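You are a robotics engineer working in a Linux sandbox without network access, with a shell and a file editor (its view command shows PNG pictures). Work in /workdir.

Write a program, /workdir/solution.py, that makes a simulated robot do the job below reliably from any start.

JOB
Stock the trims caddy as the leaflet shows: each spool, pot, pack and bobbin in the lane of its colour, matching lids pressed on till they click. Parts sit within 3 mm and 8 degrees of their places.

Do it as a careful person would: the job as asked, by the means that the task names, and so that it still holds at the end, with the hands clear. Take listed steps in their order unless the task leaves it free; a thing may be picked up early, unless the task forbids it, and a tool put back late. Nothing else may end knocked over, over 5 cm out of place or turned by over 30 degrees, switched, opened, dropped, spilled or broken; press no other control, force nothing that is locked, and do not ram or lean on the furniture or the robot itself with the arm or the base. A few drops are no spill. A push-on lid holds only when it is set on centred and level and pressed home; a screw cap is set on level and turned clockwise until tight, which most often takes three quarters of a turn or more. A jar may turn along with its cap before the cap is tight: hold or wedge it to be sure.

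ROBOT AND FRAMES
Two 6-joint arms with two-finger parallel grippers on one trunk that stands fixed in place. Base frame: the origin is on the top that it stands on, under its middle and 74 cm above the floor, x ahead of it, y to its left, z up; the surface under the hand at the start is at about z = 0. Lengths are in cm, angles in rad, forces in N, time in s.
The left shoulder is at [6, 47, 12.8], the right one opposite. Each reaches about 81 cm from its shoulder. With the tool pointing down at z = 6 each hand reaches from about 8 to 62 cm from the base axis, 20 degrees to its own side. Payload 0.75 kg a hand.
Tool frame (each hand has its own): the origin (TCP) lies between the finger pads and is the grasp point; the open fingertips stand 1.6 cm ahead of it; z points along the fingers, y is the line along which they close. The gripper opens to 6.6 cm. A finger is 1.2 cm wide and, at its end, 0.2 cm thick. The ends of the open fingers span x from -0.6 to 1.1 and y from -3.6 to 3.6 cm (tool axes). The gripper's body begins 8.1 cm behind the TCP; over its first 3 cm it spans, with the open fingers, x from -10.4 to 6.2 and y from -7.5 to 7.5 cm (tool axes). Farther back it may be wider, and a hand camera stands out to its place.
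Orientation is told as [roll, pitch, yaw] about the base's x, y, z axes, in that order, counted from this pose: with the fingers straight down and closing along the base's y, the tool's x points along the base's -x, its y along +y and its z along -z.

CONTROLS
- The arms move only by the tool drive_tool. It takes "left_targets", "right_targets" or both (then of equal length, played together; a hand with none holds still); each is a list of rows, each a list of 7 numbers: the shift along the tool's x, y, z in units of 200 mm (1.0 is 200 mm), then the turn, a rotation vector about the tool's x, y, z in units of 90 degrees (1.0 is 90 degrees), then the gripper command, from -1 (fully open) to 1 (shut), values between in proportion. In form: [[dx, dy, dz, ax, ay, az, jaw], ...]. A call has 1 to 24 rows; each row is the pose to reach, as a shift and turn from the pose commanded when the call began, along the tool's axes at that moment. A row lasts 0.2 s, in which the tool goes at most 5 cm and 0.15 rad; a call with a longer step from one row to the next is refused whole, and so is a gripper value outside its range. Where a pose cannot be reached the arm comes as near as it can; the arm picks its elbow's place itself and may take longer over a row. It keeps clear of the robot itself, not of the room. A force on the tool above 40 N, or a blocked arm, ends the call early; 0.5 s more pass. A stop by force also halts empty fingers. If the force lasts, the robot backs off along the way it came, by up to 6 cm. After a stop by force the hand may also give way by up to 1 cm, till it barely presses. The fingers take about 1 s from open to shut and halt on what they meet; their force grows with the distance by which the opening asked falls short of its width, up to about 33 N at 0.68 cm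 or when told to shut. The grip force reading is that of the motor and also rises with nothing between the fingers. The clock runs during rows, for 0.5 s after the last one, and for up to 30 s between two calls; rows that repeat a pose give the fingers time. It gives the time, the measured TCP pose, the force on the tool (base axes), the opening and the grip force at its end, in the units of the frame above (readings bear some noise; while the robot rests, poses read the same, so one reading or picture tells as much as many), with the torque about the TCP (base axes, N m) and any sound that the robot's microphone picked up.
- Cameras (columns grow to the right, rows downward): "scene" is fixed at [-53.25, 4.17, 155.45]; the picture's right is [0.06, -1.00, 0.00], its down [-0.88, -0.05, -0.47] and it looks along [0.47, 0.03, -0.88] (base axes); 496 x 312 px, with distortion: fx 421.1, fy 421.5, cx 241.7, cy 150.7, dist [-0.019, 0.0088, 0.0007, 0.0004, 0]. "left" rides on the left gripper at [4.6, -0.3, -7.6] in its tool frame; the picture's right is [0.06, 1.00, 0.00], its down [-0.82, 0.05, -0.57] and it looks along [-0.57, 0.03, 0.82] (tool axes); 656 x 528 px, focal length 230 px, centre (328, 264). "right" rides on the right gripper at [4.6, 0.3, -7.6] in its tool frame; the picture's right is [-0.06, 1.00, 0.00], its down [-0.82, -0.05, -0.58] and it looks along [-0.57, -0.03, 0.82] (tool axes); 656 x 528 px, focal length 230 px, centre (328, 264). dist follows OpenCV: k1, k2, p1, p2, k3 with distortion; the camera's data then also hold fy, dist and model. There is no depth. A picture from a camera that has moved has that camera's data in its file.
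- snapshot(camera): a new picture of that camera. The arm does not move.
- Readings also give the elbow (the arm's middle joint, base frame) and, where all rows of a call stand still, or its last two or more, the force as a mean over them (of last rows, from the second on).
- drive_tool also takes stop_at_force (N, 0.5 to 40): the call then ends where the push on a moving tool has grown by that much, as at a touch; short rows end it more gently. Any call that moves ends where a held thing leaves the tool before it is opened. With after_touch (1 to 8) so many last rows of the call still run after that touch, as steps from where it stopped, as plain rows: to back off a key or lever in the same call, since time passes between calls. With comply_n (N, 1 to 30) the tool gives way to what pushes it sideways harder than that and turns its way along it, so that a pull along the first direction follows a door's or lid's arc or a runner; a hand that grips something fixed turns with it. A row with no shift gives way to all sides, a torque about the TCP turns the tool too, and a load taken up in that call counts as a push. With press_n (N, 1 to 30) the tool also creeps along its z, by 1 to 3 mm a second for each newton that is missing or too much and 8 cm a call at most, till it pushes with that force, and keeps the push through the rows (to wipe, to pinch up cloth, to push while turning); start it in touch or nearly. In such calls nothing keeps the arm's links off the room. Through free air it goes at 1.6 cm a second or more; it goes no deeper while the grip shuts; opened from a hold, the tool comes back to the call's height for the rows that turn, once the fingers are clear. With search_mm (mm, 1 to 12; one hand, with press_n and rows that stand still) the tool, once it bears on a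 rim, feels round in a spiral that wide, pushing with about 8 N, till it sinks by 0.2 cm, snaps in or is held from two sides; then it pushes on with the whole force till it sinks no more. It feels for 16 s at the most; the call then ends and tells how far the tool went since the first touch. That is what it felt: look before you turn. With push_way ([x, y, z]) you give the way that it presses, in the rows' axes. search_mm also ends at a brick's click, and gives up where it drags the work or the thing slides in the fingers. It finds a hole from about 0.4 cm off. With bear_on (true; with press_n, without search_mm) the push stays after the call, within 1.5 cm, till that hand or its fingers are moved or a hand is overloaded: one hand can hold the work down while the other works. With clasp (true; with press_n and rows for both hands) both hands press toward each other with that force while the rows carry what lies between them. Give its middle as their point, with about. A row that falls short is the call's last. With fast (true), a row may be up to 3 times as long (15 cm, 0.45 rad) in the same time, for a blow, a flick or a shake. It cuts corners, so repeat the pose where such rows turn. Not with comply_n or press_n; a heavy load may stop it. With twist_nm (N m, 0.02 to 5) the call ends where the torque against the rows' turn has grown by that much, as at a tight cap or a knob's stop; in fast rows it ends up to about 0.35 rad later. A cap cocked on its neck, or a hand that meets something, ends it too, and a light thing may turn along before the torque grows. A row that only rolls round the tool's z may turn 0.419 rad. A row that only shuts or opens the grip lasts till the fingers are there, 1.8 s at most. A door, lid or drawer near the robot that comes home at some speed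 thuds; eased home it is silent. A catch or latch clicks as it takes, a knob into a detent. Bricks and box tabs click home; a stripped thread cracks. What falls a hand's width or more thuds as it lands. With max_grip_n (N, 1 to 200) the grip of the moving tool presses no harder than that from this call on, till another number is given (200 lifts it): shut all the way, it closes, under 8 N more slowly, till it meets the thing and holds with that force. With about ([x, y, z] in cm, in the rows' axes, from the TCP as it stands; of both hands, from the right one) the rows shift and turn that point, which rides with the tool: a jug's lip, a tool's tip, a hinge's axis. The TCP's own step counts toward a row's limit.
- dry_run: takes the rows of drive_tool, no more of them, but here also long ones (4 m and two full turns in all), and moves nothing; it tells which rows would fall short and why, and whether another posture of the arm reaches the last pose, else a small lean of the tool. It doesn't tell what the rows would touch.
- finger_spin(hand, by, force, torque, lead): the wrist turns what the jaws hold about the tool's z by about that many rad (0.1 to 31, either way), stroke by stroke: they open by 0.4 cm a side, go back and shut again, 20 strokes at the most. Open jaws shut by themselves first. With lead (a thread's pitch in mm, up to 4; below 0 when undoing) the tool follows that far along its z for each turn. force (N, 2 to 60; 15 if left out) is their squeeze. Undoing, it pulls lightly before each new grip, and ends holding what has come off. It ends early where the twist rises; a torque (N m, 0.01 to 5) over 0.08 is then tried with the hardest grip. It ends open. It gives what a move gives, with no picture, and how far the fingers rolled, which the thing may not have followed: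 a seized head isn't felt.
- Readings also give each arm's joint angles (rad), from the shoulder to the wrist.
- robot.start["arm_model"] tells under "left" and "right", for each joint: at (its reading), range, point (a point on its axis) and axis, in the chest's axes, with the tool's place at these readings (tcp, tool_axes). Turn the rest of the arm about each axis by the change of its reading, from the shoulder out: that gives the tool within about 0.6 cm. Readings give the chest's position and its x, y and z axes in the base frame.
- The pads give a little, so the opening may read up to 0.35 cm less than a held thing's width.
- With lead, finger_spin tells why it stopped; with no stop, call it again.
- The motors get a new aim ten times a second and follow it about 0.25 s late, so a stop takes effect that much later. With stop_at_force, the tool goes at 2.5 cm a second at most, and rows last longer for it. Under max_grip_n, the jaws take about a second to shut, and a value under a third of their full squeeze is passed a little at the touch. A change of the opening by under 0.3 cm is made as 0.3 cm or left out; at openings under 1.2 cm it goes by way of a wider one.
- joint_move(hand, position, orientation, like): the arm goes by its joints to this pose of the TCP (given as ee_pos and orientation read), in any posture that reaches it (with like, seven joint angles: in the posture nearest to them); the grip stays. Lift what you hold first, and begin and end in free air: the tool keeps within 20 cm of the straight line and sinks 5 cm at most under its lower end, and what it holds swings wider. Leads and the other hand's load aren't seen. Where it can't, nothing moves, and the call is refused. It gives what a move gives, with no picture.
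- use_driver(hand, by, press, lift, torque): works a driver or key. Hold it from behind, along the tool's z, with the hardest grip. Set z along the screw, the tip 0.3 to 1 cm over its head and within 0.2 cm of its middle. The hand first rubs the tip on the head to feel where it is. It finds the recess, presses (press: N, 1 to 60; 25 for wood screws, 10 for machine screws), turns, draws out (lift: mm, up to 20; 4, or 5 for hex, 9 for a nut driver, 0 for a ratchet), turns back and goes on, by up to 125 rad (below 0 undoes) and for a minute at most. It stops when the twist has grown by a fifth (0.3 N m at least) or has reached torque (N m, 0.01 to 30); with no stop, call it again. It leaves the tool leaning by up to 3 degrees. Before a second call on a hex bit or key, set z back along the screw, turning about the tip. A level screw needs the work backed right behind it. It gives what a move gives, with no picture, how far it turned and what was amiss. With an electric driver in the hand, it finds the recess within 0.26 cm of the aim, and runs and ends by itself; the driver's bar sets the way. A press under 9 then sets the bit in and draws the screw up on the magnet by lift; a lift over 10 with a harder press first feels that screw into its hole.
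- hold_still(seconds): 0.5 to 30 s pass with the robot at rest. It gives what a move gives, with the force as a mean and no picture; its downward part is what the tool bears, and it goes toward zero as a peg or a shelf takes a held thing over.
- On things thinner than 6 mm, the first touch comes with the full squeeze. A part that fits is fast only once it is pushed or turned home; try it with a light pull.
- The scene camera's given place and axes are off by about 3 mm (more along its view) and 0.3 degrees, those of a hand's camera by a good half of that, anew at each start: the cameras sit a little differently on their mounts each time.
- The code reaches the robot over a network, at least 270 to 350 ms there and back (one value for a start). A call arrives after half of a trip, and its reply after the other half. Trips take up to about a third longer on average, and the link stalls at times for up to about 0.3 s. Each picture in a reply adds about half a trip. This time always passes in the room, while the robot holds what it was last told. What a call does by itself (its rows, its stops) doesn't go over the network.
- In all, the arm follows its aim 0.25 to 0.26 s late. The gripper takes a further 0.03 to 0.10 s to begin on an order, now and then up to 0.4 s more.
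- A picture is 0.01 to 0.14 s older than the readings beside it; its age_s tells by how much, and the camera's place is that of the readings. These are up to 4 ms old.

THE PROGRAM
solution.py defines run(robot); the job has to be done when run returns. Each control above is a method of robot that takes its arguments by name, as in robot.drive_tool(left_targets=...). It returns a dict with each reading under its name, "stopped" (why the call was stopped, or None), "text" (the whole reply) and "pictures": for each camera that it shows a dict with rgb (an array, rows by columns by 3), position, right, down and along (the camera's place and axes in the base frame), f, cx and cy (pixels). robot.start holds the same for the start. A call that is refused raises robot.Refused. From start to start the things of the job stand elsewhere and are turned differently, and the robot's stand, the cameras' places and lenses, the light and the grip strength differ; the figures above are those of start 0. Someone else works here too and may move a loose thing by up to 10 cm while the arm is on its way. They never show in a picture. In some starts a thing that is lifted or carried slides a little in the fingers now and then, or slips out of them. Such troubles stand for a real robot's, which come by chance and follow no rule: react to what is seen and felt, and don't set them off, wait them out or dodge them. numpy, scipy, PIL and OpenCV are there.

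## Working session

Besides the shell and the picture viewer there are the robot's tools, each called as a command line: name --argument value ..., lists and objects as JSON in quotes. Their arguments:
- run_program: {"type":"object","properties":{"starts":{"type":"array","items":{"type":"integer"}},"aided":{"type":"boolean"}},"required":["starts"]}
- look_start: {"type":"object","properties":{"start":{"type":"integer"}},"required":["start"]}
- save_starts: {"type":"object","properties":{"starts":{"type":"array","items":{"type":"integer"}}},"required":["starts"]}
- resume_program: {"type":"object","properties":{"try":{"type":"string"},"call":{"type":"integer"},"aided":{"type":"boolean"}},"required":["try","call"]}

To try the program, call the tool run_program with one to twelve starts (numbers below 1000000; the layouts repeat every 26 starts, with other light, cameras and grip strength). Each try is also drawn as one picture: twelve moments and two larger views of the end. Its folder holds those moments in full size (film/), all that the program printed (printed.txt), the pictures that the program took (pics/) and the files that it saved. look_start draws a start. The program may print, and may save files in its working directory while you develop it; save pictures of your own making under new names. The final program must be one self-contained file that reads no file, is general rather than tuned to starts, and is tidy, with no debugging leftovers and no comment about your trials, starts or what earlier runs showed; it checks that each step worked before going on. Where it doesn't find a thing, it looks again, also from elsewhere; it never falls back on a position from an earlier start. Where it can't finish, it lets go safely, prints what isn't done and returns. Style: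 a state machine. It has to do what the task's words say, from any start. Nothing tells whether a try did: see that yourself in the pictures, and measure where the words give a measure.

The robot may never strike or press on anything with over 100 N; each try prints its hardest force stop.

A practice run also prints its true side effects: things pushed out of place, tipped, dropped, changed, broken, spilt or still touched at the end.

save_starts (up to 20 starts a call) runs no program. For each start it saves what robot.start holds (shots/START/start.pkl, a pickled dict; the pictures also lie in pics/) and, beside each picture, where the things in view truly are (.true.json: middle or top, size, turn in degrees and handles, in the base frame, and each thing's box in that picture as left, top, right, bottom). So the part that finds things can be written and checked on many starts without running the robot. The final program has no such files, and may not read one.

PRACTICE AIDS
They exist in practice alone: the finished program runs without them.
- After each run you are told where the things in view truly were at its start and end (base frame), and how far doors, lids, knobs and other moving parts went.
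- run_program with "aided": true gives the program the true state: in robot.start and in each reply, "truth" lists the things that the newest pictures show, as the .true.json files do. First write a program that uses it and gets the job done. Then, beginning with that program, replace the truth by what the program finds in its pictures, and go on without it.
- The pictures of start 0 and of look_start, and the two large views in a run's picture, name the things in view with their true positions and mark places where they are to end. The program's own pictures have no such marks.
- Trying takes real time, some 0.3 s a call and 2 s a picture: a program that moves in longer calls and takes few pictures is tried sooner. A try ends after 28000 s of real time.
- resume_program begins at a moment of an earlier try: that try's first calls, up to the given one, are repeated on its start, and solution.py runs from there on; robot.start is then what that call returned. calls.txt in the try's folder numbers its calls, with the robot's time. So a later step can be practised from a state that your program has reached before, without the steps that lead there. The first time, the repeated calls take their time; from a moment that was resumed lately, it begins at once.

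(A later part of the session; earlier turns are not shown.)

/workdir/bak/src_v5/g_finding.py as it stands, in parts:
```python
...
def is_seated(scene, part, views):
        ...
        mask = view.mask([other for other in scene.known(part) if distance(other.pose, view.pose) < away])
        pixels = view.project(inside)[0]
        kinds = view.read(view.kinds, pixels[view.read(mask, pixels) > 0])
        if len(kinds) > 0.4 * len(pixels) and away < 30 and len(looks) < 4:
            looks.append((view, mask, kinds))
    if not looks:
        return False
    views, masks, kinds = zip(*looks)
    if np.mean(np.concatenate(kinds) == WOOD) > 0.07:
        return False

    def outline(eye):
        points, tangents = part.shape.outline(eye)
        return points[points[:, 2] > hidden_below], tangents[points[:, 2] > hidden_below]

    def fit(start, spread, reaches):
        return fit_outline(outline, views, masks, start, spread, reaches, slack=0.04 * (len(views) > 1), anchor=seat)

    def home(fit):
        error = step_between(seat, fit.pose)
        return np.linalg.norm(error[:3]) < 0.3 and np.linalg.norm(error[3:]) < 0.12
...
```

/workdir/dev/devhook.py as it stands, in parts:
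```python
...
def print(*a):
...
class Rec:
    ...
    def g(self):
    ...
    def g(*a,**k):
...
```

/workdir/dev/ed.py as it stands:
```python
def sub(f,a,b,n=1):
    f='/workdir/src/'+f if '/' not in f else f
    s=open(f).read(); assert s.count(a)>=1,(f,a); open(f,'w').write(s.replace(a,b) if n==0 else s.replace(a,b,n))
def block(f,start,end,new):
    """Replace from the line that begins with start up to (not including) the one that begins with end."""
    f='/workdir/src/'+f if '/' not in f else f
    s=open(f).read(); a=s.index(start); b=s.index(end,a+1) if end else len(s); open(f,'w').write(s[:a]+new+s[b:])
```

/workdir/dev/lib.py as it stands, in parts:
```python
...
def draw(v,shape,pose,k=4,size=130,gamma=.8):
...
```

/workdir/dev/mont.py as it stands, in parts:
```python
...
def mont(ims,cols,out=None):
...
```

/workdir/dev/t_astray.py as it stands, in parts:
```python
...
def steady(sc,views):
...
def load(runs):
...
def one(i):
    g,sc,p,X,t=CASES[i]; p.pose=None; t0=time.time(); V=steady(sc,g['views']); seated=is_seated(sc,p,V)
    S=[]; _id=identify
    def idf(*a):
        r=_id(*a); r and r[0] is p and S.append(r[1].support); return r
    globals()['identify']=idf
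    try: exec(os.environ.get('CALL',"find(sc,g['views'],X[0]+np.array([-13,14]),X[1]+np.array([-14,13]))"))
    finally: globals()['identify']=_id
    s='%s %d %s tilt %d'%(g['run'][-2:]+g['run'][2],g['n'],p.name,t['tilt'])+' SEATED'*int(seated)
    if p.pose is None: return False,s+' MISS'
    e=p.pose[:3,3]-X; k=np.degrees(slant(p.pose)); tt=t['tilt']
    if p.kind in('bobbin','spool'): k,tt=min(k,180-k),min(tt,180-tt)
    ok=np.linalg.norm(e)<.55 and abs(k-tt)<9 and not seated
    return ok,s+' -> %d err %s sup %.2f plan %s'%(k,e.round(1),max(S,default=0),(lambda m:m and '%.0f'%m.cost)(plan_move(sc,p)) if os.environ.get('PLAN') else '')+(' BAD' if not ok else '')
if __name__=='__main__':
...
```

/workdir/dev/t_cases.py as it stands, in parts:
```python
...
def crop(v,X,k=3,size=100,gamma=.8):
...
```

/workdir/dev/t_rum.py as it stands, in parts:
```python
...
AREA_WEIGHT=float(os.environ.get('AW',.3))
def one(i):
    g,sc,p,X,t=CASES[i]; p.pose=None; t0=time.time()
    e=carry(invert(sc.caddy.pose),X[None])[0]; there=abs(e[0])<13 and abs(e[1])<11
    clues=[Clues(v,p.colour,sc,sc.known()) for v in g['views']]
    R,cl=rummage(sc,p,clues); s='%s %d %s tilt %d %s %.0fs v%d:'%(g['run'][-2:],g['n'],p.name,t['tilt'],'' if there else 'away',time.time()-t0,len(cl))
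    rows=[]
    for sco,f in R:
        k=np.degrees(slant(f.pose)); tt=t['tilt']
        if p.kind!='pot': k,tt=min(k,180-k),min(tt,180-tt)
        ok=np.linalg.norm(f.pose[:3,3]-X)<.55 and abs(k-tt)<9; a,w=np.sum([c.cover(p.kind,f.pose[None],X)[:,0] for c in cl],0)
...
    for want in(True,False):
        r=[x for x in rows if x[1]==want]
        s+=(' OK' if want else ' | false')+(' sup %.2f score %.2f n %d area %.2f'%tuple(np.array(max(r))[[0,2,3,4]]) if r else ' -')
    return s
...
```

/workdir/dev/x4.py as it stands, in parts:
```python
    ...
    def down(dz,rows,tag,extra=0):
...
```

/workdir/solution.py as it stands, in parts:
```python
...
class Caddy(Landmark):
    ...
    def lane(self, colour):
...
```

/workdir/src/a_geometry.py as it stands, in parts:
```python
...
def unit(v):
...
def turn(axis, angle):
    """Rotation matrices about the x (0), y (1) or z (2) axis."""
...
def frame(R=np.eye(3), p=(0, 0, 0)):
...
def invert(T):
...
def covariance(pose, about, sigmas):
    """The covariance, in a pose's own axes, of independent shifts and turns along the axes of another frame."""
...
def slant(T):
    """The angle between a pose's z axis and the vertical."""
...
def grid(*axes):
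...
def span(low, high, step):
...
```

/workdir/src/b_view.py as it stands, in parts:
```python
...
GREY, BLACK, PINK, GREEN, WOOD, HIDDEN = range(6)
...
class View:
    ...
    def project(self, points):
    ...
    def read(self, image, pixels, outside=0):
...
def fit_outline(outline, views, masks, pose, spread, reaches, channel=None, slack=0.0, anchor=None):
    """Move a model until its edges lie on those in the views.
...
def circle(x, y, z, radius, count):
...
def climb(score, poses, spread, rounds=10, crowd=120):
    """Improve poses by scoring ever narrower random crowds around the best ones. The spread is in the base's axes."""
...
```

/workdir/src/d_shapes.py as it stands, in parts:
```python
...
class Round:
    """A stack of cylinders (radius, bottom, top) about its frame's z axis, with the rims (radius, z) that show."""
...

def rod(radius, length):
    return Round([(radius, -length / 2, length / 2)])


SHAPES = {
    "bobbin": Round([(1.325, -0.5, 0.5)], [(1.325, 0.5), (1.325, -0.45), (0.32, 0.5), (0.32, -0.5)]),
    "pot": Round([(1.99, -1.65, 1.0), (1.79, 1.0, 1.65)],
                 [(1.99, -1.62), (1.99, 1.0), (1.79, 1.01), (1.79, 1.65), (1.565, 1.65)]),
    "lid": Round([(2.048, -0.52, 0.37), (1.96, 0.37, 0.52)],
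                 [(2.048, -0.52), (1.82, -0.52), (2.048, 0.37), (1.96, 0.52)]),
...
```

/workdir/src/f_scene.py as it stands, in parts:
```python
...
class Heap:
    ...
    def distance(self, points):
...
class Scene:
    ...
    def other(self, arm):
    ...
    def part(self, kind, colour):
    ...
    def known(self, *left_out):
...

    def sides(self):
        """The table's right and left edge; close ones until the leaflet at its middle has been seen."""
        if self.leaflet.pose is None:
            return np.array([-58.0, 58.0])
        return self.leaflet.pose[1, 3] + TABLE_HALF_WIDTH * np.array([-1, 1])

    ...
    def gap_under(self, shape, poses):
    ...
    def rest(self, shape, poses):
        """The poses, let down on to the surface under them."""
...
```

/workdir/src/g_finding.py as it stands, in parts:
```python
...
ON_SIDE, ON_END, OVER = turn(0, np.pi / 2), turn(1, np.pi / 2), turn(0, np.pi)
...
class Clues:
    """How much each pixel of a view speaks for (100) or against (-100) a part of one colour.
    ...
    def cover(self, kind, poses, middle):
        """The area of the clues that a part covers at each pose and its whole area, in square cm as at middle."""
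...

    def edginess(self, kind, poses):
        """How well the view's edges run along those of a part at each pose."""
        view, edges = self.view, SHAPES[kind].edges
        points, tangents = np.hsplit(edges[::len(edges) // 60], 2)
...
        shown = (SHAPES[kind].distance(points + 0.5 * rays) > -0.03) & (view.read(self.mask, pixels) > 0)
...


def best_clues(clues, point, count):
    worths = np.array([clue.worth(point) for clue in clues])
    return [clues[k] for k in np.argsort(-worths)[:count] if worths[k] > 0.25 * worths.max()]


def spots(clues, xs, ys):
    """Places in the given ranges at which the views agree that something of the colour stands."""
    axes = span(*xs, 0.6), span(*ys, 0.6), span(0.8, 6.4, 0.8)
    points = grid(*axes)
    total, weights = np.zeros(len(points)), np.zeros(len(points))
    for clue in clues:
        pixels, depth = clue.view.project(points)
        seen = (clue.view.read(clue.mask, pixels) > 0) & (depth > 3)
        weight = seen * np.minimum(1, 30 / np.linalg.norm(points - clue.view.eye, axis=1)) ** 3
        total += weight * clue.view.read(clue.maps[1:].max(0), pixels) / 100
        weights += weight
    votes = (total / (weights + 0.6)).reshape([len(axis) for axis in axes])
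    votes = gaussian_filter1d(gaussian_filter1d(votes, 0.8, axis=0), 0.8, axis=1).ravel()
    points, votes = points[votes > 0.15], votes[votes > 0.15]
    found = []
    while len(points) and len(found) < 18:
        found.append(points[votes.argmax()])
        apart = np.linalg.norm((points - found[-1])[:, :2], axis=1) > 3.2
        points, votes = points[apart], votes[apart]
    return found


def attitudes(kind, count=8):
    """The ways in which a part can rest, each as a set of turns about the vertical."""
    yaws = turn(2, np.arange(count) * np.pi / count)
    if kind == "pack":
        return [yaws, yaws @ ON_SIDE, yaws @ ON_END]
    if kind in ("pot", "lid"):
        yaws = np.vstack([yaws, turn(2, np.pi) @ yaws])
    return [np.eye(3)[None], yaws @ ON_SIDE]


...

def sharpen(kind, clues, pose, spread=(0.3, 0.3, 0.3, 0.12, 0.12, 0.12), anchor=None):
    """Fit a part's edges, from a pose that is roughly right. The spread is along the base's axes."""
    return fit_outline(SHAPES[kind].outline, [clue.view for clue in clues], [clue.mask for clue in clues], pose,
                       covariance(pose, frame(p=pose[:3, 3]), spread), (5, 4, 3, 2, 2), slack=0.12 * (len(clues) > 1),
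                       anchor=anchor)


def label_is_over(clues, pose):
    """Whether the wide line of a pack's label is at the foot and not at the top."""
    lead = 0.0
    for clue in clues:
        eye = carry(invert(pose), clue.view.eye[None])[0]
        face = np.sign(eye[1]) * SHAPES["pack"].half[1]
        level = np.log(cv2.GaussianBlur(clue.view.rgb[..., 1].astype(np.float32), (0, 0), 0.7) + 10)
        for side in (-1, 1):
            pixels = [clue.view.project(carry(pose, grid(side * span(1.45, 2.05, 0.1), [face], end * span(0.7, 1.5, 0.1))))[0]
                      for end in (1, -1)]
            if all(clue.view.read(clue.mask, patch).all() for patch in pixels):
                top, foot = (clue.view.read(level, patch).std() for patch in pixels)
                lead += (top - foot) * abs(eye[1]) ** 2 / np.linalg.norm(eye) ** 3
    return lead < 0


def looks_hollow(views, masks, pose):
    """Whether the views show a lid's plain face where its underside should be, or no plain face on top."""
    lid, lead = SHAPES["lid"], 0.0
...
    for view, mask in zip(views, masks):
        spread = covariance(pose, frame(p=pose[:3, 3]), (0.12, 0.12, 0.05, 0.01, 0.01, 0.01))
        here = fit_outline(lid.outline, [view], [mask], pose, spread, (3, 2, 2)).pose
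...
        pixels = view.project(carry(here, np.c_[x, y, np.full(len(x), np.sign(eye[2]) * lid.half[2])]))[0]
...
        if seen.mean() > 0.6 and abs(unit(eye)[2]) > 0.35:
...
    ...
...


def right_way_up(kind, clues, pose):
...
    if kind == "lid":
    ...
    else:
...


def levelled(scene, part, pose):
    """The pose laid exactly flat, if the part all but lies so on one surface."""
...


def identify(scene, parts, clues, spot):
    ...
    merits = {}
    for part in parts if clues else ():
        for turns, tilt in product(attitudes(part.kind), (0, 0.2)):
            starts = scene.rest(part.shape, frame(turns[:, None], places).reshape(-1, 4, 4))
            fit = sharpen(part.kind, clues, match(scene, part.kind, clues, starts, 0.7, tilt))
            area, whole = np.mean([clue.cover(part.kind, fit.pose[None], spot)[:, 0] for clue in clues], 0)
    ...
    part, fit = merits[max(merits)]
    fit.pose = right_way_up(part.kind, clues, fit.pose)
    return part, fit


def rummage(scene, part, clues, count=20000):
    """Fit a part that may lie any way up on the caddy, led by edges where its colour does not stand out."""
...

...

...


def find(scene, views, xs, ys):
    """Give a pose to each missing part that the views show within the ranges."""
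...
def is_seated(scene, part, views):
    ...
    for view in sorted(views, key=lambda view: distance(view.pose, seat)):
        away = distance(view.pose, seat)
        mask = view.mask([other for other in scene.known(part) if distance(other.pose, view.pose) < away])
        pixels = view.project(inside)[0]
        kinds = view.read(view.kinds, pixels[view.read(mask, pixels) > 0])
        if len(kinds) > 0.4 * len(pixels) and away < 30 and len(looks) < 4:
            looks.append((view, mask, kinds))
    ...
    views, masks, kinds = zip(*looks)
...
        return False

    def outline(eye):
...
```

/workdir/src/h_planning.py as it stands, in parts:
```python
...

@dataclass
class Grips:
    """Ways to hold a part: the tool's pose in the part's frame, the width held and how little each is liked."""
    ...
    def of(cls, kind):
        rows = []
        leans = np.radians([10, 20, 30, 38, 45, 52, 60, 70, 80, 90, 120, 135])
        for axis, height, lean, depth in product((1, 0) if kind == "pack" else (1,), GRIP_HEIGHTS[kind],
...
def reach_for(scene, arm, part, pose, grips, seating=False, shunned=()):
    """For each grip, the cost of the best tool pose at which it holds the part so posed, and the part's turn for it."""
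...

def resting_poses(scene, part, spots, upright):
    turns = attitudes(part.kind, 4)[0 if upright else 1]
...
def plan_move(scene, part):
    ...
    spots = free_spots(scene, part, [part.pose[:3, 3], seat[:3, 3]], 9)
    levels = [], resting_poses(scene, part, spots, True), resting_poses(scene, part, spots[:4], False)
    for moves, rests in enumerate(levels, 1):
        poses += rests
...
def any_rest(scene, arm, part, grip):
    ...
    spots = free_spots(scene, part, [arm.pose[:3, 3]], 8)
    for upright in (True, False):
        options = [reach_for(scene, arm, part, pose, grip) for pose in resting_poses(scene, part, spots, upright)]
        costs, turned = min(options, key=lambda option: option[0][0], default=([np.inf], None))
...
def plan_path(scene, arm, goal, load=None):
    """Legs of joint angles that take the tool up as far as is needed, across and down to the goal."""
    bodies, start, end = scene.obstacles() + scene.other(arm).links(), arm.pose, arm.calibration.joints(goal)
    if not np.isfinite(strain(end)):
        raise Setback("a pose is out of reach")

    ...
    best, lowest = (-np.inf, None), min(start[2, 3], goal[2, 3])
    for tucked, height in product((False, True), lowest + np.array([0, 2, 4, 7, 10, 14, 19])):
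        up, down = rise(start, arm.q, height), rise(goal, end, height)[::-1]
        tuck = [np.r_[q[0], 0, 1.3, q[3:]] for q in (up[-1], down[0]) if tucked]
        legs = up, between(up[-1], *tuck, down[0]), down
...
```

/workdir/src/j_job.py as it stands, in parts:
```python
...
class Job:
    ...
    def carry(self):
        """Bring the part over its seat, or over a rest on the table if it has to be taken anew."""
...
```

```bash
cd /workdir; cat > /tmp/e1.py <<'E'
exec(open('/workdir/dev/ed.py').read())
block('g_finding.py','def rummage(','def find(','''def rummage(scene, part, views, count=30000):
    """Fit a part that may lie any way up on the caddy, led by edges, as its colour is no help in its own lane."""
    middle, random = scene.caddy.pose[:3, 3], np.random.default_rng(0)
    views = sorted(views, key=lambda view: distance(view.pose, scene.caddy.pose))[:4]
    clues, masks = [Clues(view, part.colour, scene, scene.known()) for view in views], [view.mask() for view in views]

    def free(places):
        spare = [body.distance(places) for body in scene.known() if distance(body.pose, scene.caddy.pose) < 20]
        return np.all(np.greater(spare, part.shape.half.min() - 0.35), 0)

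    def score(crowd):
        area, whole = np.sum([clue.cover(part.kind, crowd, middle) for clue in clues], 0)
        edges = np.mean([edginess(view, mask, part.shape, crowd) for view, mask in zip(views, masks)], 0)
        return (edges + 0.3 * area / (abs(whole) + 1)) * free(crowd[:, :3, 3])

    places = carry(scene.caddy.pose, grid(span(-13, 13, 0.4), span(-11, 11, 0.4), span(0.5, 4.5, 0.4)))
    pixels = [view.project(places)[0] for view in views]
    seen = sum(view.read(mask, at) for view, mask, at in zip(views, masks, pixels))
    votes = sum(view.read(clue.maps.max(0), at) / 100 for view, clue, at in zip(views, clues, pixels))
    places = places[(seen >= 2) & (votes > -0.4) & free(places)]
    if not len(places):
        return None
    turns, flat = Rotation.random(count, random).as_matrix(), np.vstack(attitudes(part.kind, 16))
    turns[::2] = random.choice(flat, count // 2)
    poses = frame(turns, random.choice(places, count))
    poses = poses[scene.gap_under(part.shape, poses) > -0.3]
    scores = np.concatenate([score(crowd) for crowd in np.array_split(poses, 20)])
    poses = np.array([climb(score, pose, np.repeat([0.5, 0.25], 3), 6, 50) for pose in poses[np.argsort(-scores)[:50]]])
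    poses = poses[np.argsort(-score(poses))[:8]]
    fits = []
    for pose in np.vstack([poses, poses @ frame(OVER)]):
        in_sight = [view.mask(scene.before(view, pose)) for view in views]
        fit = sharpen(part.kind, views, in_sight, pose)
        fits.append((score(fit.pose[None])[0], fit))
    return fits, clues


''')
block('g_finding.py','''
    def edginess(''','\n\ndef best_clues','''

def edginess(view, mask, shape, poses):
    """How well a view's edges run along those of a shape at each pose."""
    points, tangents = np.hsplit(shape.edges[::len(shape.edges) // 60], 2)
    rays = unit(carry(invert(poses), view.eye[None]) - points)
    pixels, ahead = (view.project(carry(poses, ends))[0] for ends in (points, points + 0.1 * tangents))
    shown = (shape.distance(points + 0.5 * rays) > -0.03) & (view.read(mask, pixels) > 0)
    normals = unit(ahead - pixels) @ (1j, -1)
    return ((view.read(view.edge_field, pixels) * np.conj(normals) ** 2).real * shown).sum(1) / (shown.sum(1) + 8)
''')
block('g_finding.py','def sharpen(','def label_is_over','''def sharpen(kind, views, masks, pose, spread=(0.3, 0.3, 0.3, 0.12, 0.12, 0.12), anchor=None):
    """Fit a part's edges, from a pose that is roughly right. The spread is along the base's axes."""
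    return fit_outline(SHAPES[kind].outline, views, masks, pose, covariance(pose, frame(p=pose[:3, 3]), spread),
                       (5, 4, 3, 2, 2), slack=0.12 * (len(views) > 1), anchor=anchor)


''')
sub('g_finding.py','def label_is_over(clues, pose)','def label_is_over(views, masks, pose)')
sub('g_finding.py','''    for clue in clues:
        eye = carry(invert(pose), clue.view.eye[None])[0]
        face = np.sign(eye[1]) * SHAPES["pack"].half[1]
        level = np.log(cv2.GaussianBlur(clue.view.rgb[..., 1].astype(np.float32), (0, 0), 0.7) + 10)
        for side in (-1, 1):
            pixels = [clue.view.project(carry(pose, grid(side * span(1.45, 2.05, 0.1), [face], end * span(0.7, 1.5, 0.1))))[0]
                      for end in (1, -1)]
            if all(clue.view.read(clue.mask, patch).all() for patch in pixels):
                top, foot = (clue.view.read(level, patch).std() for patch in pixels)
''','''    for view, mask in zip(views, masks):
        eye = carry(invert(pose), view.eye[None])[0]
        face = np.sign(eye[1]) * SHAPES["pack"].half[1]
        level = np.log(cv2.GaussianBlur(view.rgb[..., 1].astype(np.float32), (0, 0), 0.7) + 10)
        for side in (-1, 1):
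            patches = [grid(side * span(1.45, 2.05, 0.1), [face], end * span(0.7, 1.5, 0.1)) for end in (1, -1)]
            pixels = [view.project(carry(pose, patch))[0] for patch in patches]
            if all(view.read(mask, patch).all() for patch in pixels):
                top, foot = (view.read(level, patch).std() for patch in pixels)
''')
block('g_finding.py','def right_way_up','def levelled','''def right_way_up(kind, views, masks, pose):
    """A part's pose, turned over if the views show it the other way up, or if either way would do and it points down."""
    tests = {"lid": looks_hollow, "pack": label_is_over}
    over = tests[kind](views, masks, pose) if kind in tests else kind != "pot" and pose[2, 2] < 0
    return pose @ frame(OVER) if over else pose


''')
sub('g_finding.py','def best_clues(','''def sights(clues):
    return [clue.view for clue in clues], [clue.mask for clue in clues]


def best_clues(''')
sub('g_finding.py','sharpen(part.kind, clues,','sharpen(part.kind, *sights(clues),',0)
sub('g_finding.py','right_way_up(part.kind, clues,','right_way_up(part.kind, *sights(clues),',0)
sub('g_finding.py','''        away = distance(view.pose, seat)
        mask = view.mask([other for other in scene.known(part) if distance(other.pose, view.pose) < away])
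''','''        mask = view.mask(scene.before(view, seat, part))
''')
sub('g_finding.py','and away < 30 and','and distance(view.pose, seat) < 30 and')
sub('f_scene.py','''    def sides(self):''','''    def before(self, view, pose, *left_out):
        """The parts that are nearer to a view's camera than a pose is."""
        return [part for part in self.known(*left_out) if distance(part.pose, view.pose) < distance(pose, view.pose)]

    def sides(self):''')
sub('/workdir/dev/t_rum.py',"R,cl=rummage(sc,p,clues)","R,cl=rummage(sc,p,g['views'])")
sub('/workdir/dev/t_rum.py',"rows.append((f.support,ok,sco,f.count,a/w))","rows.append((f.support+sco,ok,sco,f.count,a/w,np.linalg.norm(f.pose[:3,3]-X),k))")
sub('/workdir/dev/t_rum.py',"' sup %.2f score %.2f n %d area %.2f'%tuple(np.array(max(r))[[0,2,3,4]])","' sum %.2f score %.2f n %d off %.1f %d'%tuple(np.array(max(r))[[0,2,3,5,6]])")
E
python /tmp/e1.py; time python dev/t_rum.py 021_start28 021_start39 021_start57 2>&1 | tail -50
```

```text
28 189 white bobbin tilt 0 away 7s v4: OK - | false sum 0.99 score 0.44 n 197 off 27.8 33
28 240 black pot tilt 30  6s v4: OK sum 1.04 score 0.41 n 821 off 0.1 29 | false sum 1.01 score 0.39 n 324 off 0.7 150
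28 268 pink pot tilt 106  7s v4: OK - | false sum 0.53 score 0.22 n 323 off 0.3 166
28 293 white pot tilt 33  7s v4: OK sum 1.01 score 0.44 n 765 off 0.1 31 | false sum 0.72 score 0.28 n 307 off 0.1 146
28 319 black pack tilt 19  7s v4: OK sum 1.08 score 0.40 n 634 off 0.1 18 | false -
28 356 black lid tilt 0 away 6s v4: OK - | false sum 0.66 score 0.30 n 534 off 23.5 38
28 438 pink pack tilt 88  8s v4: OK sum 1.15 score 0.35 n 570 off 0.2 88 | false -
28 464 white pack tilt 17  9s v4: OK sum 1.15 score 0.45 n 599 off 0.1 16 | false sum 0.69 score 0.31 n 525 off 0.6 21
28 474 pink pack tilt 88  7s v4: OK sum 1.18 score 0.42 n 661 off 0.1 88 | false -
28 525 black spool tilt 90 away 6s v4: OK - | false sum 0.69 score 0.33 n 304 off 1.2 74
28 596 pink lid tilt 180  9s v4: OK sum 1.29 score 0.55 n 608 off 0.1 0 | false -
28 605 pink lid tilt 180  9s v4: OK sum 1.29 score 0.56 n 576 off 0.2 0 | false -
28 737 pink spool tilt 90 away 6s v4: OK - | false sum 0.45 score 0.20 n 384 off 11.0 46
28 834 pink spool tilt 90 away 6s v4: OK - | false sum 0.66 score 0.16 n 117 off 25.3 22
28 906 white spool tilt 90  6s v4: OK sum 0.93 score 0.31 n 349 off 0.1 89 | false -
39 94 black bobbin tilt 140  7s v4: OK sum 1.01 score 0.30 n 284 off 0.3 38 | false -
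39 121 pink bobbin tilt 90 away 7s v4: OK - | false sum 0.60 score 0.23 n 307 off 12.5 61
39 185 white bobbin tilt 90  8s v4: OK - | false sum 0.65 score 0.15 n 102 off 21.2 35
39 226 white bobbin tilt 90  6s v4: OK - | false sum 0.79 score 0.28 n 190 off 20.0 31
39 251 pink pot tilt 47  5s v4: OK sum 1.03 score 0.42 n 813 off 0.1 46 | false sum 0.64 score 0.23 n 350 off 0.1 132
39 374 black lid tilt 14  6s v4: OK sum 0.91 score 0.36 n 519 off 0.1 13 | false sum 0.27 score 0.00 n 434 off 8.7 18
39 399 white lid tilt 180 away 8s v4: OK - | false sum 0.60 score 0.25 n 605 off 8.8 25
39 426 black pack tilt 90  8s v4: OK sum 1.00 score 0.34 n 602 off 0.1 89 | false -
39 449 white lid tilt 180 away 8s v4: OK - | false sum 0.77 score 0.32 n 392 off 9.0 17
39 480 white lid tilt 180 away 8s v4: OK - | false sum 0.68 score 0.31 n 575 off 9.3 10
39 505 pink pack tilt 0  8s v4: OK sum 1.12 score 0.40 n 655 off 0.1 0 | false -
39 517 white lid tilt 180 away 7s v4: OK - | false sum 0.72 score 0.28 n 379 off 32.9 32
39 527 white lid tilt 180 away 8s v4: OK - | false sum 0.65 score 0.26 n 411 off 11.3 49
39 666 white pack tilt 22  8s v4: OK sum 1.15 score 0.39 n 621 off 0.1 21 | false sum 0.79 score 0.31 n 604 off 0.7 67
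39 751 black pack tilt 90  8s v4: OK sum 0.94 score 0.29 n 609 off 0.1 89 | false -
39 804 white spool tilt 90 away 7s v4: OK - | false sum 0.56 score 0.15 n 212 off 22.8 38
57 121 pink bobbin tilt 90 away 8s v4: OK - | false sum 0.88 score 0.22 n 143 off 24.7 26
57 201 white bobbin tilt 0  8s v4: OK sum 1.36 score 0.52 n 372 off 0.2 0 | false -
57 340 black lid tilt 180  8s v4: OK sum 1.48 score 0.71 n 633 off 0.1 0 | false -
57 587 white lid tilt 180  8s v4: OK sum 1.35 score 0.57 n 576 off 0.1 0 | false -
57 596 pink lid tilt 180  8s v4: OK sum 1.42 score 0.62 n 538 off 0.2 0 | false -
57 642 pink lid tilt 180  8s v4: OK sum 1.24 score 0.47 n 595 off 0.1 0 | false -
57 782 black pack tilt 101 away 9s v4: OK - | false sum 0.58 score 0.17 n 353 off 11.8 81
57 853 pink pack tilt 68  8s v4: OK sum 1.25 score 0.43 n 635 off 0.2 68 | false -
57 910 white pack tilt 101  8s v4: OK sum 1.29 score 0.43 n 695 off 0.1 79 | false -
57 937 black spool tilt 90 away 5s v4: OK - | false sum 0.38 score 0.18 n 254 off 10.5 67
57 1031 white spool tilt 90 away 7s v4: OK - | false sum 0.58 score 0.17 n 201 off 24.1 68
57 1041 white pack tilt 100  8s v4: OK - | false sum 0.52 score 0.19 n 354 off 28.9 61
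57 1094 pink lid tilt 180  7s v4: OK sum 1.28 score 0.49 n 587 off 0.2 0 | false -
57 1108 white pack tilt 100  8s v4: OK - | false sum 1.09 score 0.76 n 200 off 26.0 73
57 1132 white pack tilt 100  8s v4: OK - | false sum 0.59 score 0.24 n 473 off 13.7 77
57 1154 white pack tilt 100  8s v4: OK - | false sum 0.56 score 0.19 n 227 off 3.0 53
real	3m1.943s
user	5m49.831s
sys	0m2.307s
```

```bash
cd /workdir; cat > /tmp/e1.py <<'E'
exec(open('/workdir/dev/ed.py').read())
block('g_finding.py','    poses = poses[np.argsort(-score(poses))[:8]]','def find(','''    poses, least = poses[np.argsort(-score(poses))[:8]], 0.88
    for pose in np.vstack([poses, poses @ frame(OVER)]):
        in_sight = [view.mask(scene.before(view, pose, part)) for view in views]
        fit = sharpen(part.kind, views, in_sight, pose)
        merit = fit.support + score(fit.pose[None])[0]
        if merit > least and fit.count > 250:
            least, part.pose = merit, right_way_up(part.kind, views, in_sight, fit.pose)


''')
sub('g_finding.py','''    """Fit a part that may lie any way up on the caddy, led by edges, as its colour is no help in its own lane."""''','''    """Give a pose to a missing part if it lies any way up on the caddy, where its colour alone does not tell it."""''')
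sub('g_finding.py','''    if not len(places):
        return None
''','''    if not len(places):
        return
''')
sub('g_finding.py','for body in scene.known() if distance(body.pose, scene.caddy.pose) < 20]','for body in scene.known() if distance(body.pose, scene.caddy.pose) < 20]')
block('g_finding.py','def looks_hollow','def levelled','''def plain_face_is_over(kind, views, masks, pose):
    """Whether the plain face, which is a lid's top and a pot's bottom, shows at the other end or not at its own."""
    shape, end, lead = SHAPES[kind], 1 if kind == "lid" else -1, 0.0
    disc = grid(span(-1.7, 1.7, 0.1), span(-1.7, 1.7, 0.1))
    x, y = disc[np.linalg.norm(disc, axis=1) <= 1.7].T
    for view, mask in zip(views, masks):
        here = sharpen(kind, [view], [mask], pose, (0.12, 0.12, 0.05, 0.01, 0.01, 0.01)).pose
        eye = carry(invert(here), view.eye[None])[0]
        pixels = view.project(carry(here, np.c_[x, y, np.full(len(x), np.sign(eye[2]) * shape.half[2])]))[0]
        seen = view.read(mask, pixels) > 0
        if seen.mean() > 0.6 and abs(eye[2]) - shape.half[2] > 0.35 * np.linalg.norm(eye):
            image = cv2.GaussianBlur(view.rgb.mean(2, dtype=np.float32), (0, 0), 0.7)
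            levels = np.log(map_coordinates(image, pixels[seen].T[::-1], order=1) + 40)
            shading = np.c_[np.ones(len(x)), x, y, x * x, x * y, y * y][seen]
            roughness = np.std(levels - shading @ np.linalg.lstsq(shading, levels, rcond=None)[0])
            lead += end * np.sign(eye[2]) * min(roughness - 0.028, 0.028) / (eye @ eye)
    return lead > 0


def right_way_up(kind, views, masks, pose):
    """A part's pose, turned over if the views show it the other way up, or if either way would do and it points down."""
    if kind in ("lid", "pot"):
        over = plain_face_is_over(kind, views, masks, pose)
    else:
        over = label_is_over(views, masks, pose) if kind == "pack" else pose[2, 2] < 0
    return pose @ frame(OVER) if over else pose


''')
sub('g_finding.py','''    if np.mean(np.concatenate(kinds) == WOOD) > 0.07 or part.kind == "lid" and looks_hollow(views, masks, seat):
        return False
''','''    if np.mean(np.concatenate(kinds) == WOOD) > 0.07:
        return False
    if part.kind == "lid" and plain_face_is_over("lid", views, masks, seat):
        return False
''')
sub('/workdir/dev/t_astray.py','''"find(sc,g['views'],X[0]+np.array([-13,14]),X[1]+np.array([-14,13]))"''','''"rummage(sc,p,V); find(sc,g['views'],X[0]+np.array([-13,14]),X[1]+np.array([-14,13]))"''')
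sub('/workdir/dev/t_astray.py',"S.append(r[1].support)","S.append((round(r[1].support,2),round(r[1].count),len(best_clues(a[2],a[3],6))))")
sub('/workdir/dev/t_astray.py',"' -> %d err %s sup %.2f plan %s'%(k,e.round(1),max(S,default=0)","' -> %d err %s sup %s plan %s'%(k,e.round(1),'%.2f/%d/%d'%max(S,default=(0,0,0))")
sub('/workdir/dev/t_astray.py',"m and '%.0f'%m.cost","m and '%.0f %s'%(m.cost,'seat' if m.rest is None else round(np.degrees(slant(m.rest))))")
E
python /tmp/e1.py; time PLAN=1 python dev/t_astray.py 021_start28 021_start39 021_start57 all 2>&1 | tail -50
```

```text
281 189 white bobbin tilt 0 -> 0 err [ 0.  -0.   0.1] sup 0.81/266/4 plan 2 seat
281 240 black pot tilt 30 -> 29 err [ 0.  -0.1 -0.1] sup 0.00/0/0 plan 0 seat
281 268 pink pot tilt 106 MISS
281 293 white pot tilt 33 -> 32 err [ 0.  -0.1 -0. ] sup 0.00/0/0 plan 0 seat
281 319 black pack tilt 19 -> 18 err [ 0.1 -0.  -0.1] sup 0.00/0/0 plan 0 seat
281 356 black lid tilt 0 -> 0 err [-0.1 -0.  -0. ] sup 0.77/250/2 plan 0 seat
281 438 pink pack tilt 88 -> 88 err [ 0.1 -0.1 -0.1] sup 0.00/0/0 plan 4 0
281 464 white pack tilt 17 -> 16 err [-0. -0. -0.] sup 0.00/0/0 plan 0 seat
281 474 pink pack tilt 88 -> 88 err [ 0. -0. -0.] sup 0.00/0/0 plan 3 0
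281 525 black spool tilt 90 -> 89 err [-0.1 -0.5  0. ] sup 0.00/0/0 plan 0 90
281 596 pink lid tilt 180 -> 179 err [ 0.1 -0.  -0.1] sup 0.00/0/0 plan None
281 605 pink lid tilt 180 -> 175 err [ 0.   0.  -0.5] sup 0.00/0/0 plan None
281 737 pink spool tilt 90 -> 89 err [ 0.2 -0.2 -0.4] sup 0.60/425/4 plan 5 0
281 834 pink spool tilt 90 -> 89 err [ 0.  -0.   0.1] sup 0.68/455/4 plan 5 0
281 906 white spool tilt 90 -> 89 err [-0.  -0.1 -0. ] sup 0.00/0/0 plan 2 seat
391 94 black bobbin tilt 140 -> 38 err [-0.2  0.1 -0.1] sup 0.00/0/0 plan 3 seat
391 121 pink bobbin tilt 90 -> 89 err [-0.1  0.   0. ] sup 0.66/281/4 plan 17 seat
391 185 white bobbin tilt 90 MISS
391 226 white bobbin tilt 90 MISS
391 251 pink pot tilt 47 -> 46 err [-0.1  0.  -0. ] sup 0.00/0/0 plan 0 seat
391 374 black lid tilt 14 -> 14 err [-0.   0.1 -0.1] sup 0.00/0/0 plan 0 seat
391 399 white lid tilt 180 MISS
391 426 black pack tilt 90 -> 90 err [-0.1 -0.  -0.1] sup 0.00/0/0 plan 5 seat
391 449 white lid tilt 180 -> 179 err [-0.1  0.   0. ] sup 0.65/287/2 plan 1 90
391 480 white lid tilt 180 MISS
391 505 pink pack tilt 0 -> 0 err [-0.1 -0.  -0.1] sup 0.00/0/0 plan 0 seat
391 517 white lid tilt 180 -> 32 err [ 3.1 -1.6  1.7] sup 0.50/147/1 plan 0 seat BAD
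391 527 white lid tilt 180 -> 179 err [ 0.1 -0.1 -0.1] sup 0.67/141/1 plan None
391 666 white pack tilt 22 -> 21 err [-0.  -0.1 -0.1] sup 0.00/0/0 plan 0 seat
391 751 black pack tilt 90 -> 90 err [-0.1 -0.  -0.1] sup 0.00/0/0 plan 2 90
391 804 white spool tilt 90 -> 89 err [ 0.  -0.   0.1] sup 0.68/468/4 plan 5 0
571 121 pink bobbin tilt 90 -> 89 err [ 0.  0. -0.] sup 0.65/256/4 plan 0 90
571 201 white bobbin tilt 0 -> 1 err [0.  0.1 0. ] sup 0.00/0/0 plan 2 seat
571 340 black lid tilt 180 -> 177 err [-0.  0.  0.] sup 0.00/0/0 plan 3 90
571 587 white lid tilt 180 -> 175 err [ 0.1 -0.  -0.3] sup 0.00/0/0 plan None
571 596 pink lid tilt 180 -> 178 err [-0.1 -0.1  0.1] sup 0.00/0/0 plan None
571 642 pink lid tilt 180 -> 175 err [-0.  -0.1 -0.3] sup 0.00/0/0 plan 3 90
571 782 black pack tilt 101 -> 100 err [-0.1 -0.1 -0.1] sup 0.85/415/3 plan 2 90
571 853 pink pack tilt 68 -> 68 err [-0.  -0.1 -0.1] sup 0.00/0/0 plan 5 seat
571 910 white pack tilt 101 -> 100 err [ 0.   0.  -0.1] sup 0.00/0/0 plan 2 0
571 937 black spool tilt 90 -> 89 err [-0.1  0.   0. ] sup 0.85/317/4 plan 2 0
571 1031 white spool tilt 90 -> 89 err [ 0.  -0.  -0.1] sup 0.74/240/3 plan 2 seat
571 1041 white pack tilt 100 -> 74 err [-5.1  0.5 -1.8] sup 0.63/93/1 plan 2 0 BAD
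571 1094 pink lid tilt 180 -> 174 err [-0.1  0.1 -0.1] sup 0.00/0/0 plan 2 90
571 1108 white pack tilt 100 -> 62 err [-6.1  1.4 -2.6] sup 0.70/202/2 plan 3 seat BAD
571 1132 white pack tilt 100 -> 97 err [12.6 15.  -1.3] sup 0.64/63/1 plan 1 90 BAD
571 1154 white pack tilt 100 -> 91 err [-6.7  4.8 -4.4] sup 0.70/127/1 plan None BAD
37 of 47
real	4m5.663s
user	7m55.634s
sys	0m1.958s
```

```bash
cd /workdir; cat > dev/t_one.py <<'E'
exec(open('/workdir/dev/t_astray.py').read().split("def one")[0])
ims=[]
for a in sys.argv[1:]:
    run,n=a.split(':'); g,sc,p,X,t=[c for c in load([run]) if c[0]['n']==int(n)][0]; p.pose=None; V=steady(sc,g['views']); rummage(sc,p,V)
    print(len(V),None if p.pose is None else (p.pose[:3,3]-X,np.degrees(slant(p.pose))))
    ims+=[draw(v,p.shape,p.pose,4,76) if p.pose is not None else crop(v,X,4,76) for v in g['views'][:4]]
mont(ims,4,'v/a.png')
E
python dev/t_one.py 021_start28:605 021_start57:587 021_start39:185
```

```text
4 (array([ 0.04,  0.03, -0.47]), np.float64(175.88494461069305))
4 (array([ 0.13, -0.02, -0.28]), np.float64(175.39094480718697))
4 None
```

View /workdir/v/a.png

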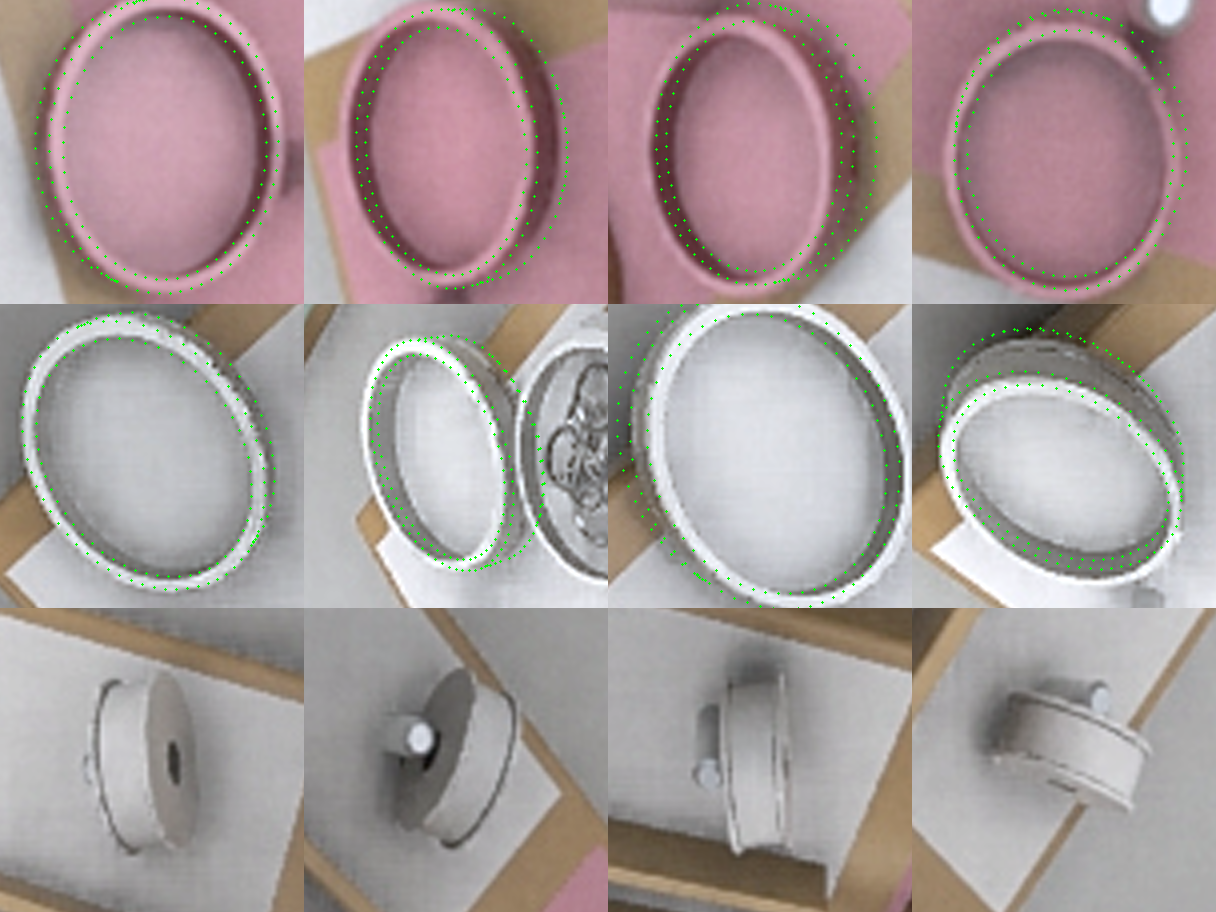

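```bash
cd /workdir; cat > /tmp/e1.py <<'E'
exec(open('/workdir/dev/ed.py').read())
sub('d_shapes.py','''def rod(radius, length):''','''class Cap(Round):
    """A round thing that is hollow from below, up to a ceiling whose rim (radius, z) shows through the opening."""

    def __init__(self, sections, rims, ceiling):
        super().__init__(sections, rims + [(ceiling[0], sections[0][1])])
        self.bore, self.ceiling = ceiling[0], circle(0, 0, ceiling[1], ceiling[0], 56)

    def outline(self, eye):
        points, tangents = super().outline(eye)
        if eye[2] > -self.half[2] - 0.1:
            return points, tangents
        rays = eye - self.ceiling[:, :3]
        exits = self.ceiling[:, :3] - rays * (self.half[2] + self.ceiling[:, 2:3]) / rays[:, 2:]
        shown = self.ceiling[np.hypot(exits[:, 0], exits[:, 1]) < self.bore]
        return np.vstack([points, shown[:, :3]]), np.vstack([tangents, shown[:, 3:]])


def rod(radius, length):''')
block('d_shapes.py','    "lid": Round(','    "pack"','''    "lid": Cap([(2.048, -0.52, 0.37), (1.96, 0.37, 0.52)], [(2.048, -0.52), (2.048, 0.37), (1.96, 0.52)], (1.81, 0.2)),
''')
sub('g_finding.py','''        return (edges + 0.3 * area / (abs(whole) + 1)) * free(crowd[:, :3, 3])
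''','''        sunk = np.maximum(-0.1 - scene.gap_under(part.shape, crowd), 0)
        return (edges + 0.3 * area / (abs(whole) + 1) - sunk) * free(crowd[:, :3, 3])
''')
sub('g_finding.py','''    poses = frame(turns, random.choice(places, count))
    poses = poses[scene.gap_under(part.shape, poses) > -0.3]
''','''    poses = frame(turns, random.choice(places, count))
    poses[::4] = scene.rest(part.shape, poses[::4])
    poses = poses[scene.gap_under(part.shape, poses) > -0.3]
''')
sub('g_finding.py','''        merit = fit.support + score(fit.pose[None])[0]
''','''        merit = fit.support + score(fit.pose[None])[0]
        DEBUG(merit, fit, score)
''')
sub('/workdir/dev/t_one.py',"ims=[]\n","""ims=[]; M=[]
def DEBUG(m,f,s): M.append((m,f,s))
""")
sub('/workdir/dev/t_one.py',"    ims+=","""    for m,f,s in sorted(M,key=lambda x:-x[0])[:3]: print('   %.2f %.2f/%d'%(m,f.support,f.count),f.pose[:3,3]-X,round(np.degrees(slant(f.pose))))
    s=M[0][2]; M.clear(); T=frame(turn(2,np.arange(36)*np.pi/18)@turn(0,np.radians(t['tilt'])),X); T=climb(s,T[np.argsort(-s(T))[:3]],np.repeat([.1,.1],3)); f=sharpen(p.kind,V,[v.mask() for v in V],T); print('  truth %.2f -> %.2f %.2f/%d'%(s(T[None])[0],s(f.pose[None])[0],f.support,f.count),f.pose[:3,3]-X)
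    ims+=""")
E
python /tmp/e1.py; python dev/t_one.py 021_start28:605 021_start57:587 021_start57:642 021_start39:185 021_start28:268
```

```text
4 (array([-0.04, -0.02, -0.06]), np.float64(179.7562428219562))
   1.24 0.71/706 [-0.04 -0.02 -0.06] 180
   0.83 0.46/545 [-0.03 -0.11 -0.21] 2
   0.78 0.46/546 [-0.04 -0.1  -0.21] 3
  truth 0.00 -> 0.00 0.71/707 [-0.04 -0.01 -0.06]
4 (array([ 0.06, -0.07, -0.18]), np.float64(176.2906490437282))
   0.89 0.54/526 [ 0.06 -0.07 -0.18] 4
   0.85 0.56/524 [ 0.08 -0.06 -0.21] 4
   0.85 0.56/526 [ 0.09 -0.06 -0.21] 5
  truth 0.00 -> 0.00 0.75/733 [ 0.04 -0.02  0.01]
4 (array([-0.01, -0.1 , -0.32]), np.float64(175.38695629317485))
   1.02 0.55/543 [-0.01 -0.1  -0.32] 5
   0.76 0.76/716 [-0.11 -0.01 -0.01] 180
   0.76 0.76/717 [-0.11 -0.01 -0.01] 180
  truth 0.00 -> 0.00 0.76/718 [-0.1  -0.01 -0.01]
4 None
   0.70 0.51/132 [  8.07 -18.32   0.07] 37
   0.66 0.48/132 [  8.13 -18.32   0.12] 151
   0.61 0.39/89 [19.37 -3.17  0.69] 144
  truth 0.20 -> 0.06 0.60/267 [-0.05 -0.09 -0.22]
4 None
   0.54 0.32/785 [-0.27 -0.19  0.19] 63
   0.50 0.31/347 [-0.06  0.04  0.17] 121
   0.50 0.28/367 [-0.11 -0.12 -0.29] 166
  truth 0.21 -> 0.20 0.31/345 [-0.07  0.04  0.17]
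```

```bash
cd /workdir; cat > /tmp/e1.py <<'E'
exec(open('/workdir/dev/ed.py').read())
block('g_finding.py','def rummage(','def find(','''def rummage(scene, part, views, count=30000):
    """Give a pose to a missing part if it lies any way up on the caddy, where its colour alone does not tell it."""
    if len(views) < 2:
        return
    middle, others, random = scene.caddy.pose[:3, 3], scene.known(), np.random.default_rng(0)
    views = sorted(views, key=lambda view: distance(view.pose, scene.caddy.pose))[:4]
    clues, masks = [Clues(view, part.colour, scene, others) for view in views], [view.mask() for view in views]
    neighbours = [other for other in others if distance(other.pose, scene.caddy.pose) < 20]

    def free(places):
        return np.all([other.distance(places) > part.shape.half.min() - 0.35 for other in neighbours], 0)

    def score(crowd):
        area, whole = np.sum([clue.cover(part.kind, crowd, middle) for clue in clues], 0)
        edges = np.mean([edginess(view, mask, part.shape, crowd) for view, mask in zip(views, masks)], 0)
        sunk = np.maximum(-0.2 - scene.gap_under(part.shape, crowd), 0)
        return (edges + 0.3 * area / (abs(whole) + 1) - sunk) * free(crowd[:, :3, 3])

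    places = carry(scene.caddy.pose, grid(span(-13, 13, 0.4), span(-11, 11, 0.4), span(0.5, 4.5, 0.4)))
    pixels = [view.project(places)[0] for view in views]
    seen = sum(view.read(mask, at) for view, mask, at in zip(views, masks, pixels))
    votes = sum(view.read(clue.maps.max(0), at) / 100 for view, clue, at in zip(views, clues, pixels))
    places = places[(seen >= min(3, len(views))) & (votes > -0.4) & free(places)]
    if not len(places):
        return
    turns = Rotation.random(count, random).as_matrix()
    turns[::2] = random.choice(np.vstack(attitudes(part.kind, 16)), count // 2)
    poses = frame(turns, random.choice(places, count))
    poses[::4] = scene.rest(part.shape, poses[::4])
    scores = np.concatenate([score(crowd) for crowd in np.array_split(poses, 30)])
    least = 0.9 - 0.04 * part.searches
    for start in poses[np.argsort(-scores)[:50]]:
        rough = climb(score, start, np.repeat([0.5, 0.25], 3), 6, 50)
        in_sight = [view.mask(scene.before(view, rough, part)) for view in views]
        for pose in (rough, rough @ frame(OVER)):
            fit = sharpen(part.kind, views, in_sight, pose)
            merit = fit.support + score(fit.pose[None])[0]
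            if merit > least and fit.count > 230:
                least, part.pose = merit, right_way_up(part.kind, views, in_sight, fit.pose)


''')
sub('g_finding.py','''    for part in parts if clues else ():''','''    for part in parts if len(clues) > 1 else ():''')
sub('g_finding.py','''    if kind in ("pot", "lid"):
        yaws = np.vstack([yaws, turn(2, np.pi) @ yaws])
    return [np.eye(3)[None], yaws @ ON_SIDE]
''','''    if kind in ("pot", "lid"):
        return [np.eye(3)[None], np.vstack([yaws, turn(2, np.pi) @ yaws]) @ ON_SIDE, OVER[None]]
    return [np.eye(3)[None], yaws @ ON_SIDE]
''')
# planning
sub('h_planning.py','70, 80, 90, 120, 135])','70, 80, 90, 120, 135, 150, 170])')
block('h_planning.py','def resting_poses','@dataclass\nclass Move','''def resting_poses(scene, part, spots, way):
    """Poses at which a part stands upright (way 0), lies on its side (1) or stands on its head (2) at the spots."""
    upright, lying = attitudes(part.kind, 4)[:2]
    if part.kind == "pack":
        lying = np.vstack([lying, turn(2, np.pi) @ lying])
    return [scene.rest(part.shape, frame(R, spot)) for spot in spots for R in (upright, lying, upright @ OVER)[way]]


''')
sub('h_planning.py','''    levels = [], resting_poses(scene, part, spots, True), resting_poses(scene, part, spots[:4], False)
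''','''    levels = [[]] + [resting_poses(scene, part, spots[:count], way) for way, count in enumerate((9, 4, 4))]
''')
sub('h_planning.py','''    for upright in (True, False):
        options = [reach_for(scene, arm, part, pose, grip) for pose in resting_poses(scene, part, spots, upright)]''','''    for way in range(3):
        options = [reach_for(scene, arm, part, pose, grip) for pose in resting_poses(scene, part, spots, way)]''')
sub('h_planning.py','''    for tucked, height in product((False, True), lowest + np.array([0, 2, 4, 7, 10, 14, 19])):''','''    for swing, height in product((None, 1, 0.7), lowest + np.array([0, 2, 4, 7, 10, 14, 19])):''')
sub('h_planning.py','''        tuck = [np.r_[q[0], 0, 1.3, q[3:]] for q in (up[-1], down[0]) if tucked]''','''        tuck = [np.r_[swing * q[0], 0, 1.3, q[3:]] for q in (up[-1], down[0]) if swing]''')
sub('h_planning.py','''as far as is needed, across and down to the goal."""''','''as far as is needed, across and down to the goal.

    Where that does not do, the arm is tucked in on the way, and swung clear of the stand while the wrist turns.
    """''')
sub('/workdir/dev/t_astray.py',"p.pose=None; t0","p.pose=None; p.searches=1; t0")
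E
python /tmp/e1.py; python dev/t_path.py 021_start28 146 | tail -5;  time PLAN=1 python dev/t_astray.py 021_start28 021_start39 021_start57 all 2>&1 | grep "lid\|BAD\|MISS\| of "
```

```text
12 1.3 (np.int64(0), np.int64(0)) (5, 12)
2 1.3 (np.int64(0), np.int64(0)) (7, 2)
1 1.3 (np.int64(0), np.int64(0)) (3, 1)
216 1.3 (np.int64(0), np.int64(0)) (14, 216)
1 1.3 (np.int64(0), np.int64(0)) (5, 1)
281 268 pink pot tilt 106 MISS
281 356 black lid tilt 0 -> 0 err [-0.1 -0.  -0. ] sup 0.77/250/2 plan 0 seat
281 596 pink lid tilt 180 -> 179 err [-0.   0.  -0.1] sup 0.00/0/0 plan 6 90
281 605 pink lid tilt 180 -> 179 err [-0.  -0.  -0.1] sup 0.00/0/0 plan 4 90
391 185 white bobbin tilt 90 MISS
391 226 white bobbin tilt 90 MISS
391 374 black lid tilt 14 -> 14 err [-0.   0.1 -0.1] sup 0.00/0/0 plan 0 seat
391 399 white lid tilt 180 MISS
391 449 white lid tilt 180 -> 179 err [-0.1  0.  -0.1] sup 0.76/369/2 plan 5 90
391 480 white lid tilt 180 MISS
391 517 white lid tilt 180 MISS
391 527 white lid tilt 180 -> 180 err [ 0.1 -0.2 -0.1] sup 0.72/598/4 plan 6 180
571 340 black lid tilt 180 -> 179 err [-0.   0.  -0.1] sup 0.00/0/0 plan 7 90
571 587 white lid tilt 180 -> 179 err [ 0. -0.  0.] sup 0.00/0/0 plan 1 90
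571 596 pink lid tilt 180 -> 179 err [-0.1 -0.1 -0. ] sup 0.00/0/0 plan 6 180
571 642 pink lid tilt 180 -> 179 err [-0.1 -0.  -0. ] sup 0.00/0/0 plan 3 90
571 1041 white pack tilt 100 MISS
571 1094 pink lid tilt 180 -> 179 err [-0.1  0.  -0. ] sup 0.00/0/0 plan 2 90
571 1132 white pack tilt 100 MISS
571 1154 white pack tilt 100 MISS
38 of 47
real	5m58.553s
user	11m39.505s
sys	0m1.352s
```

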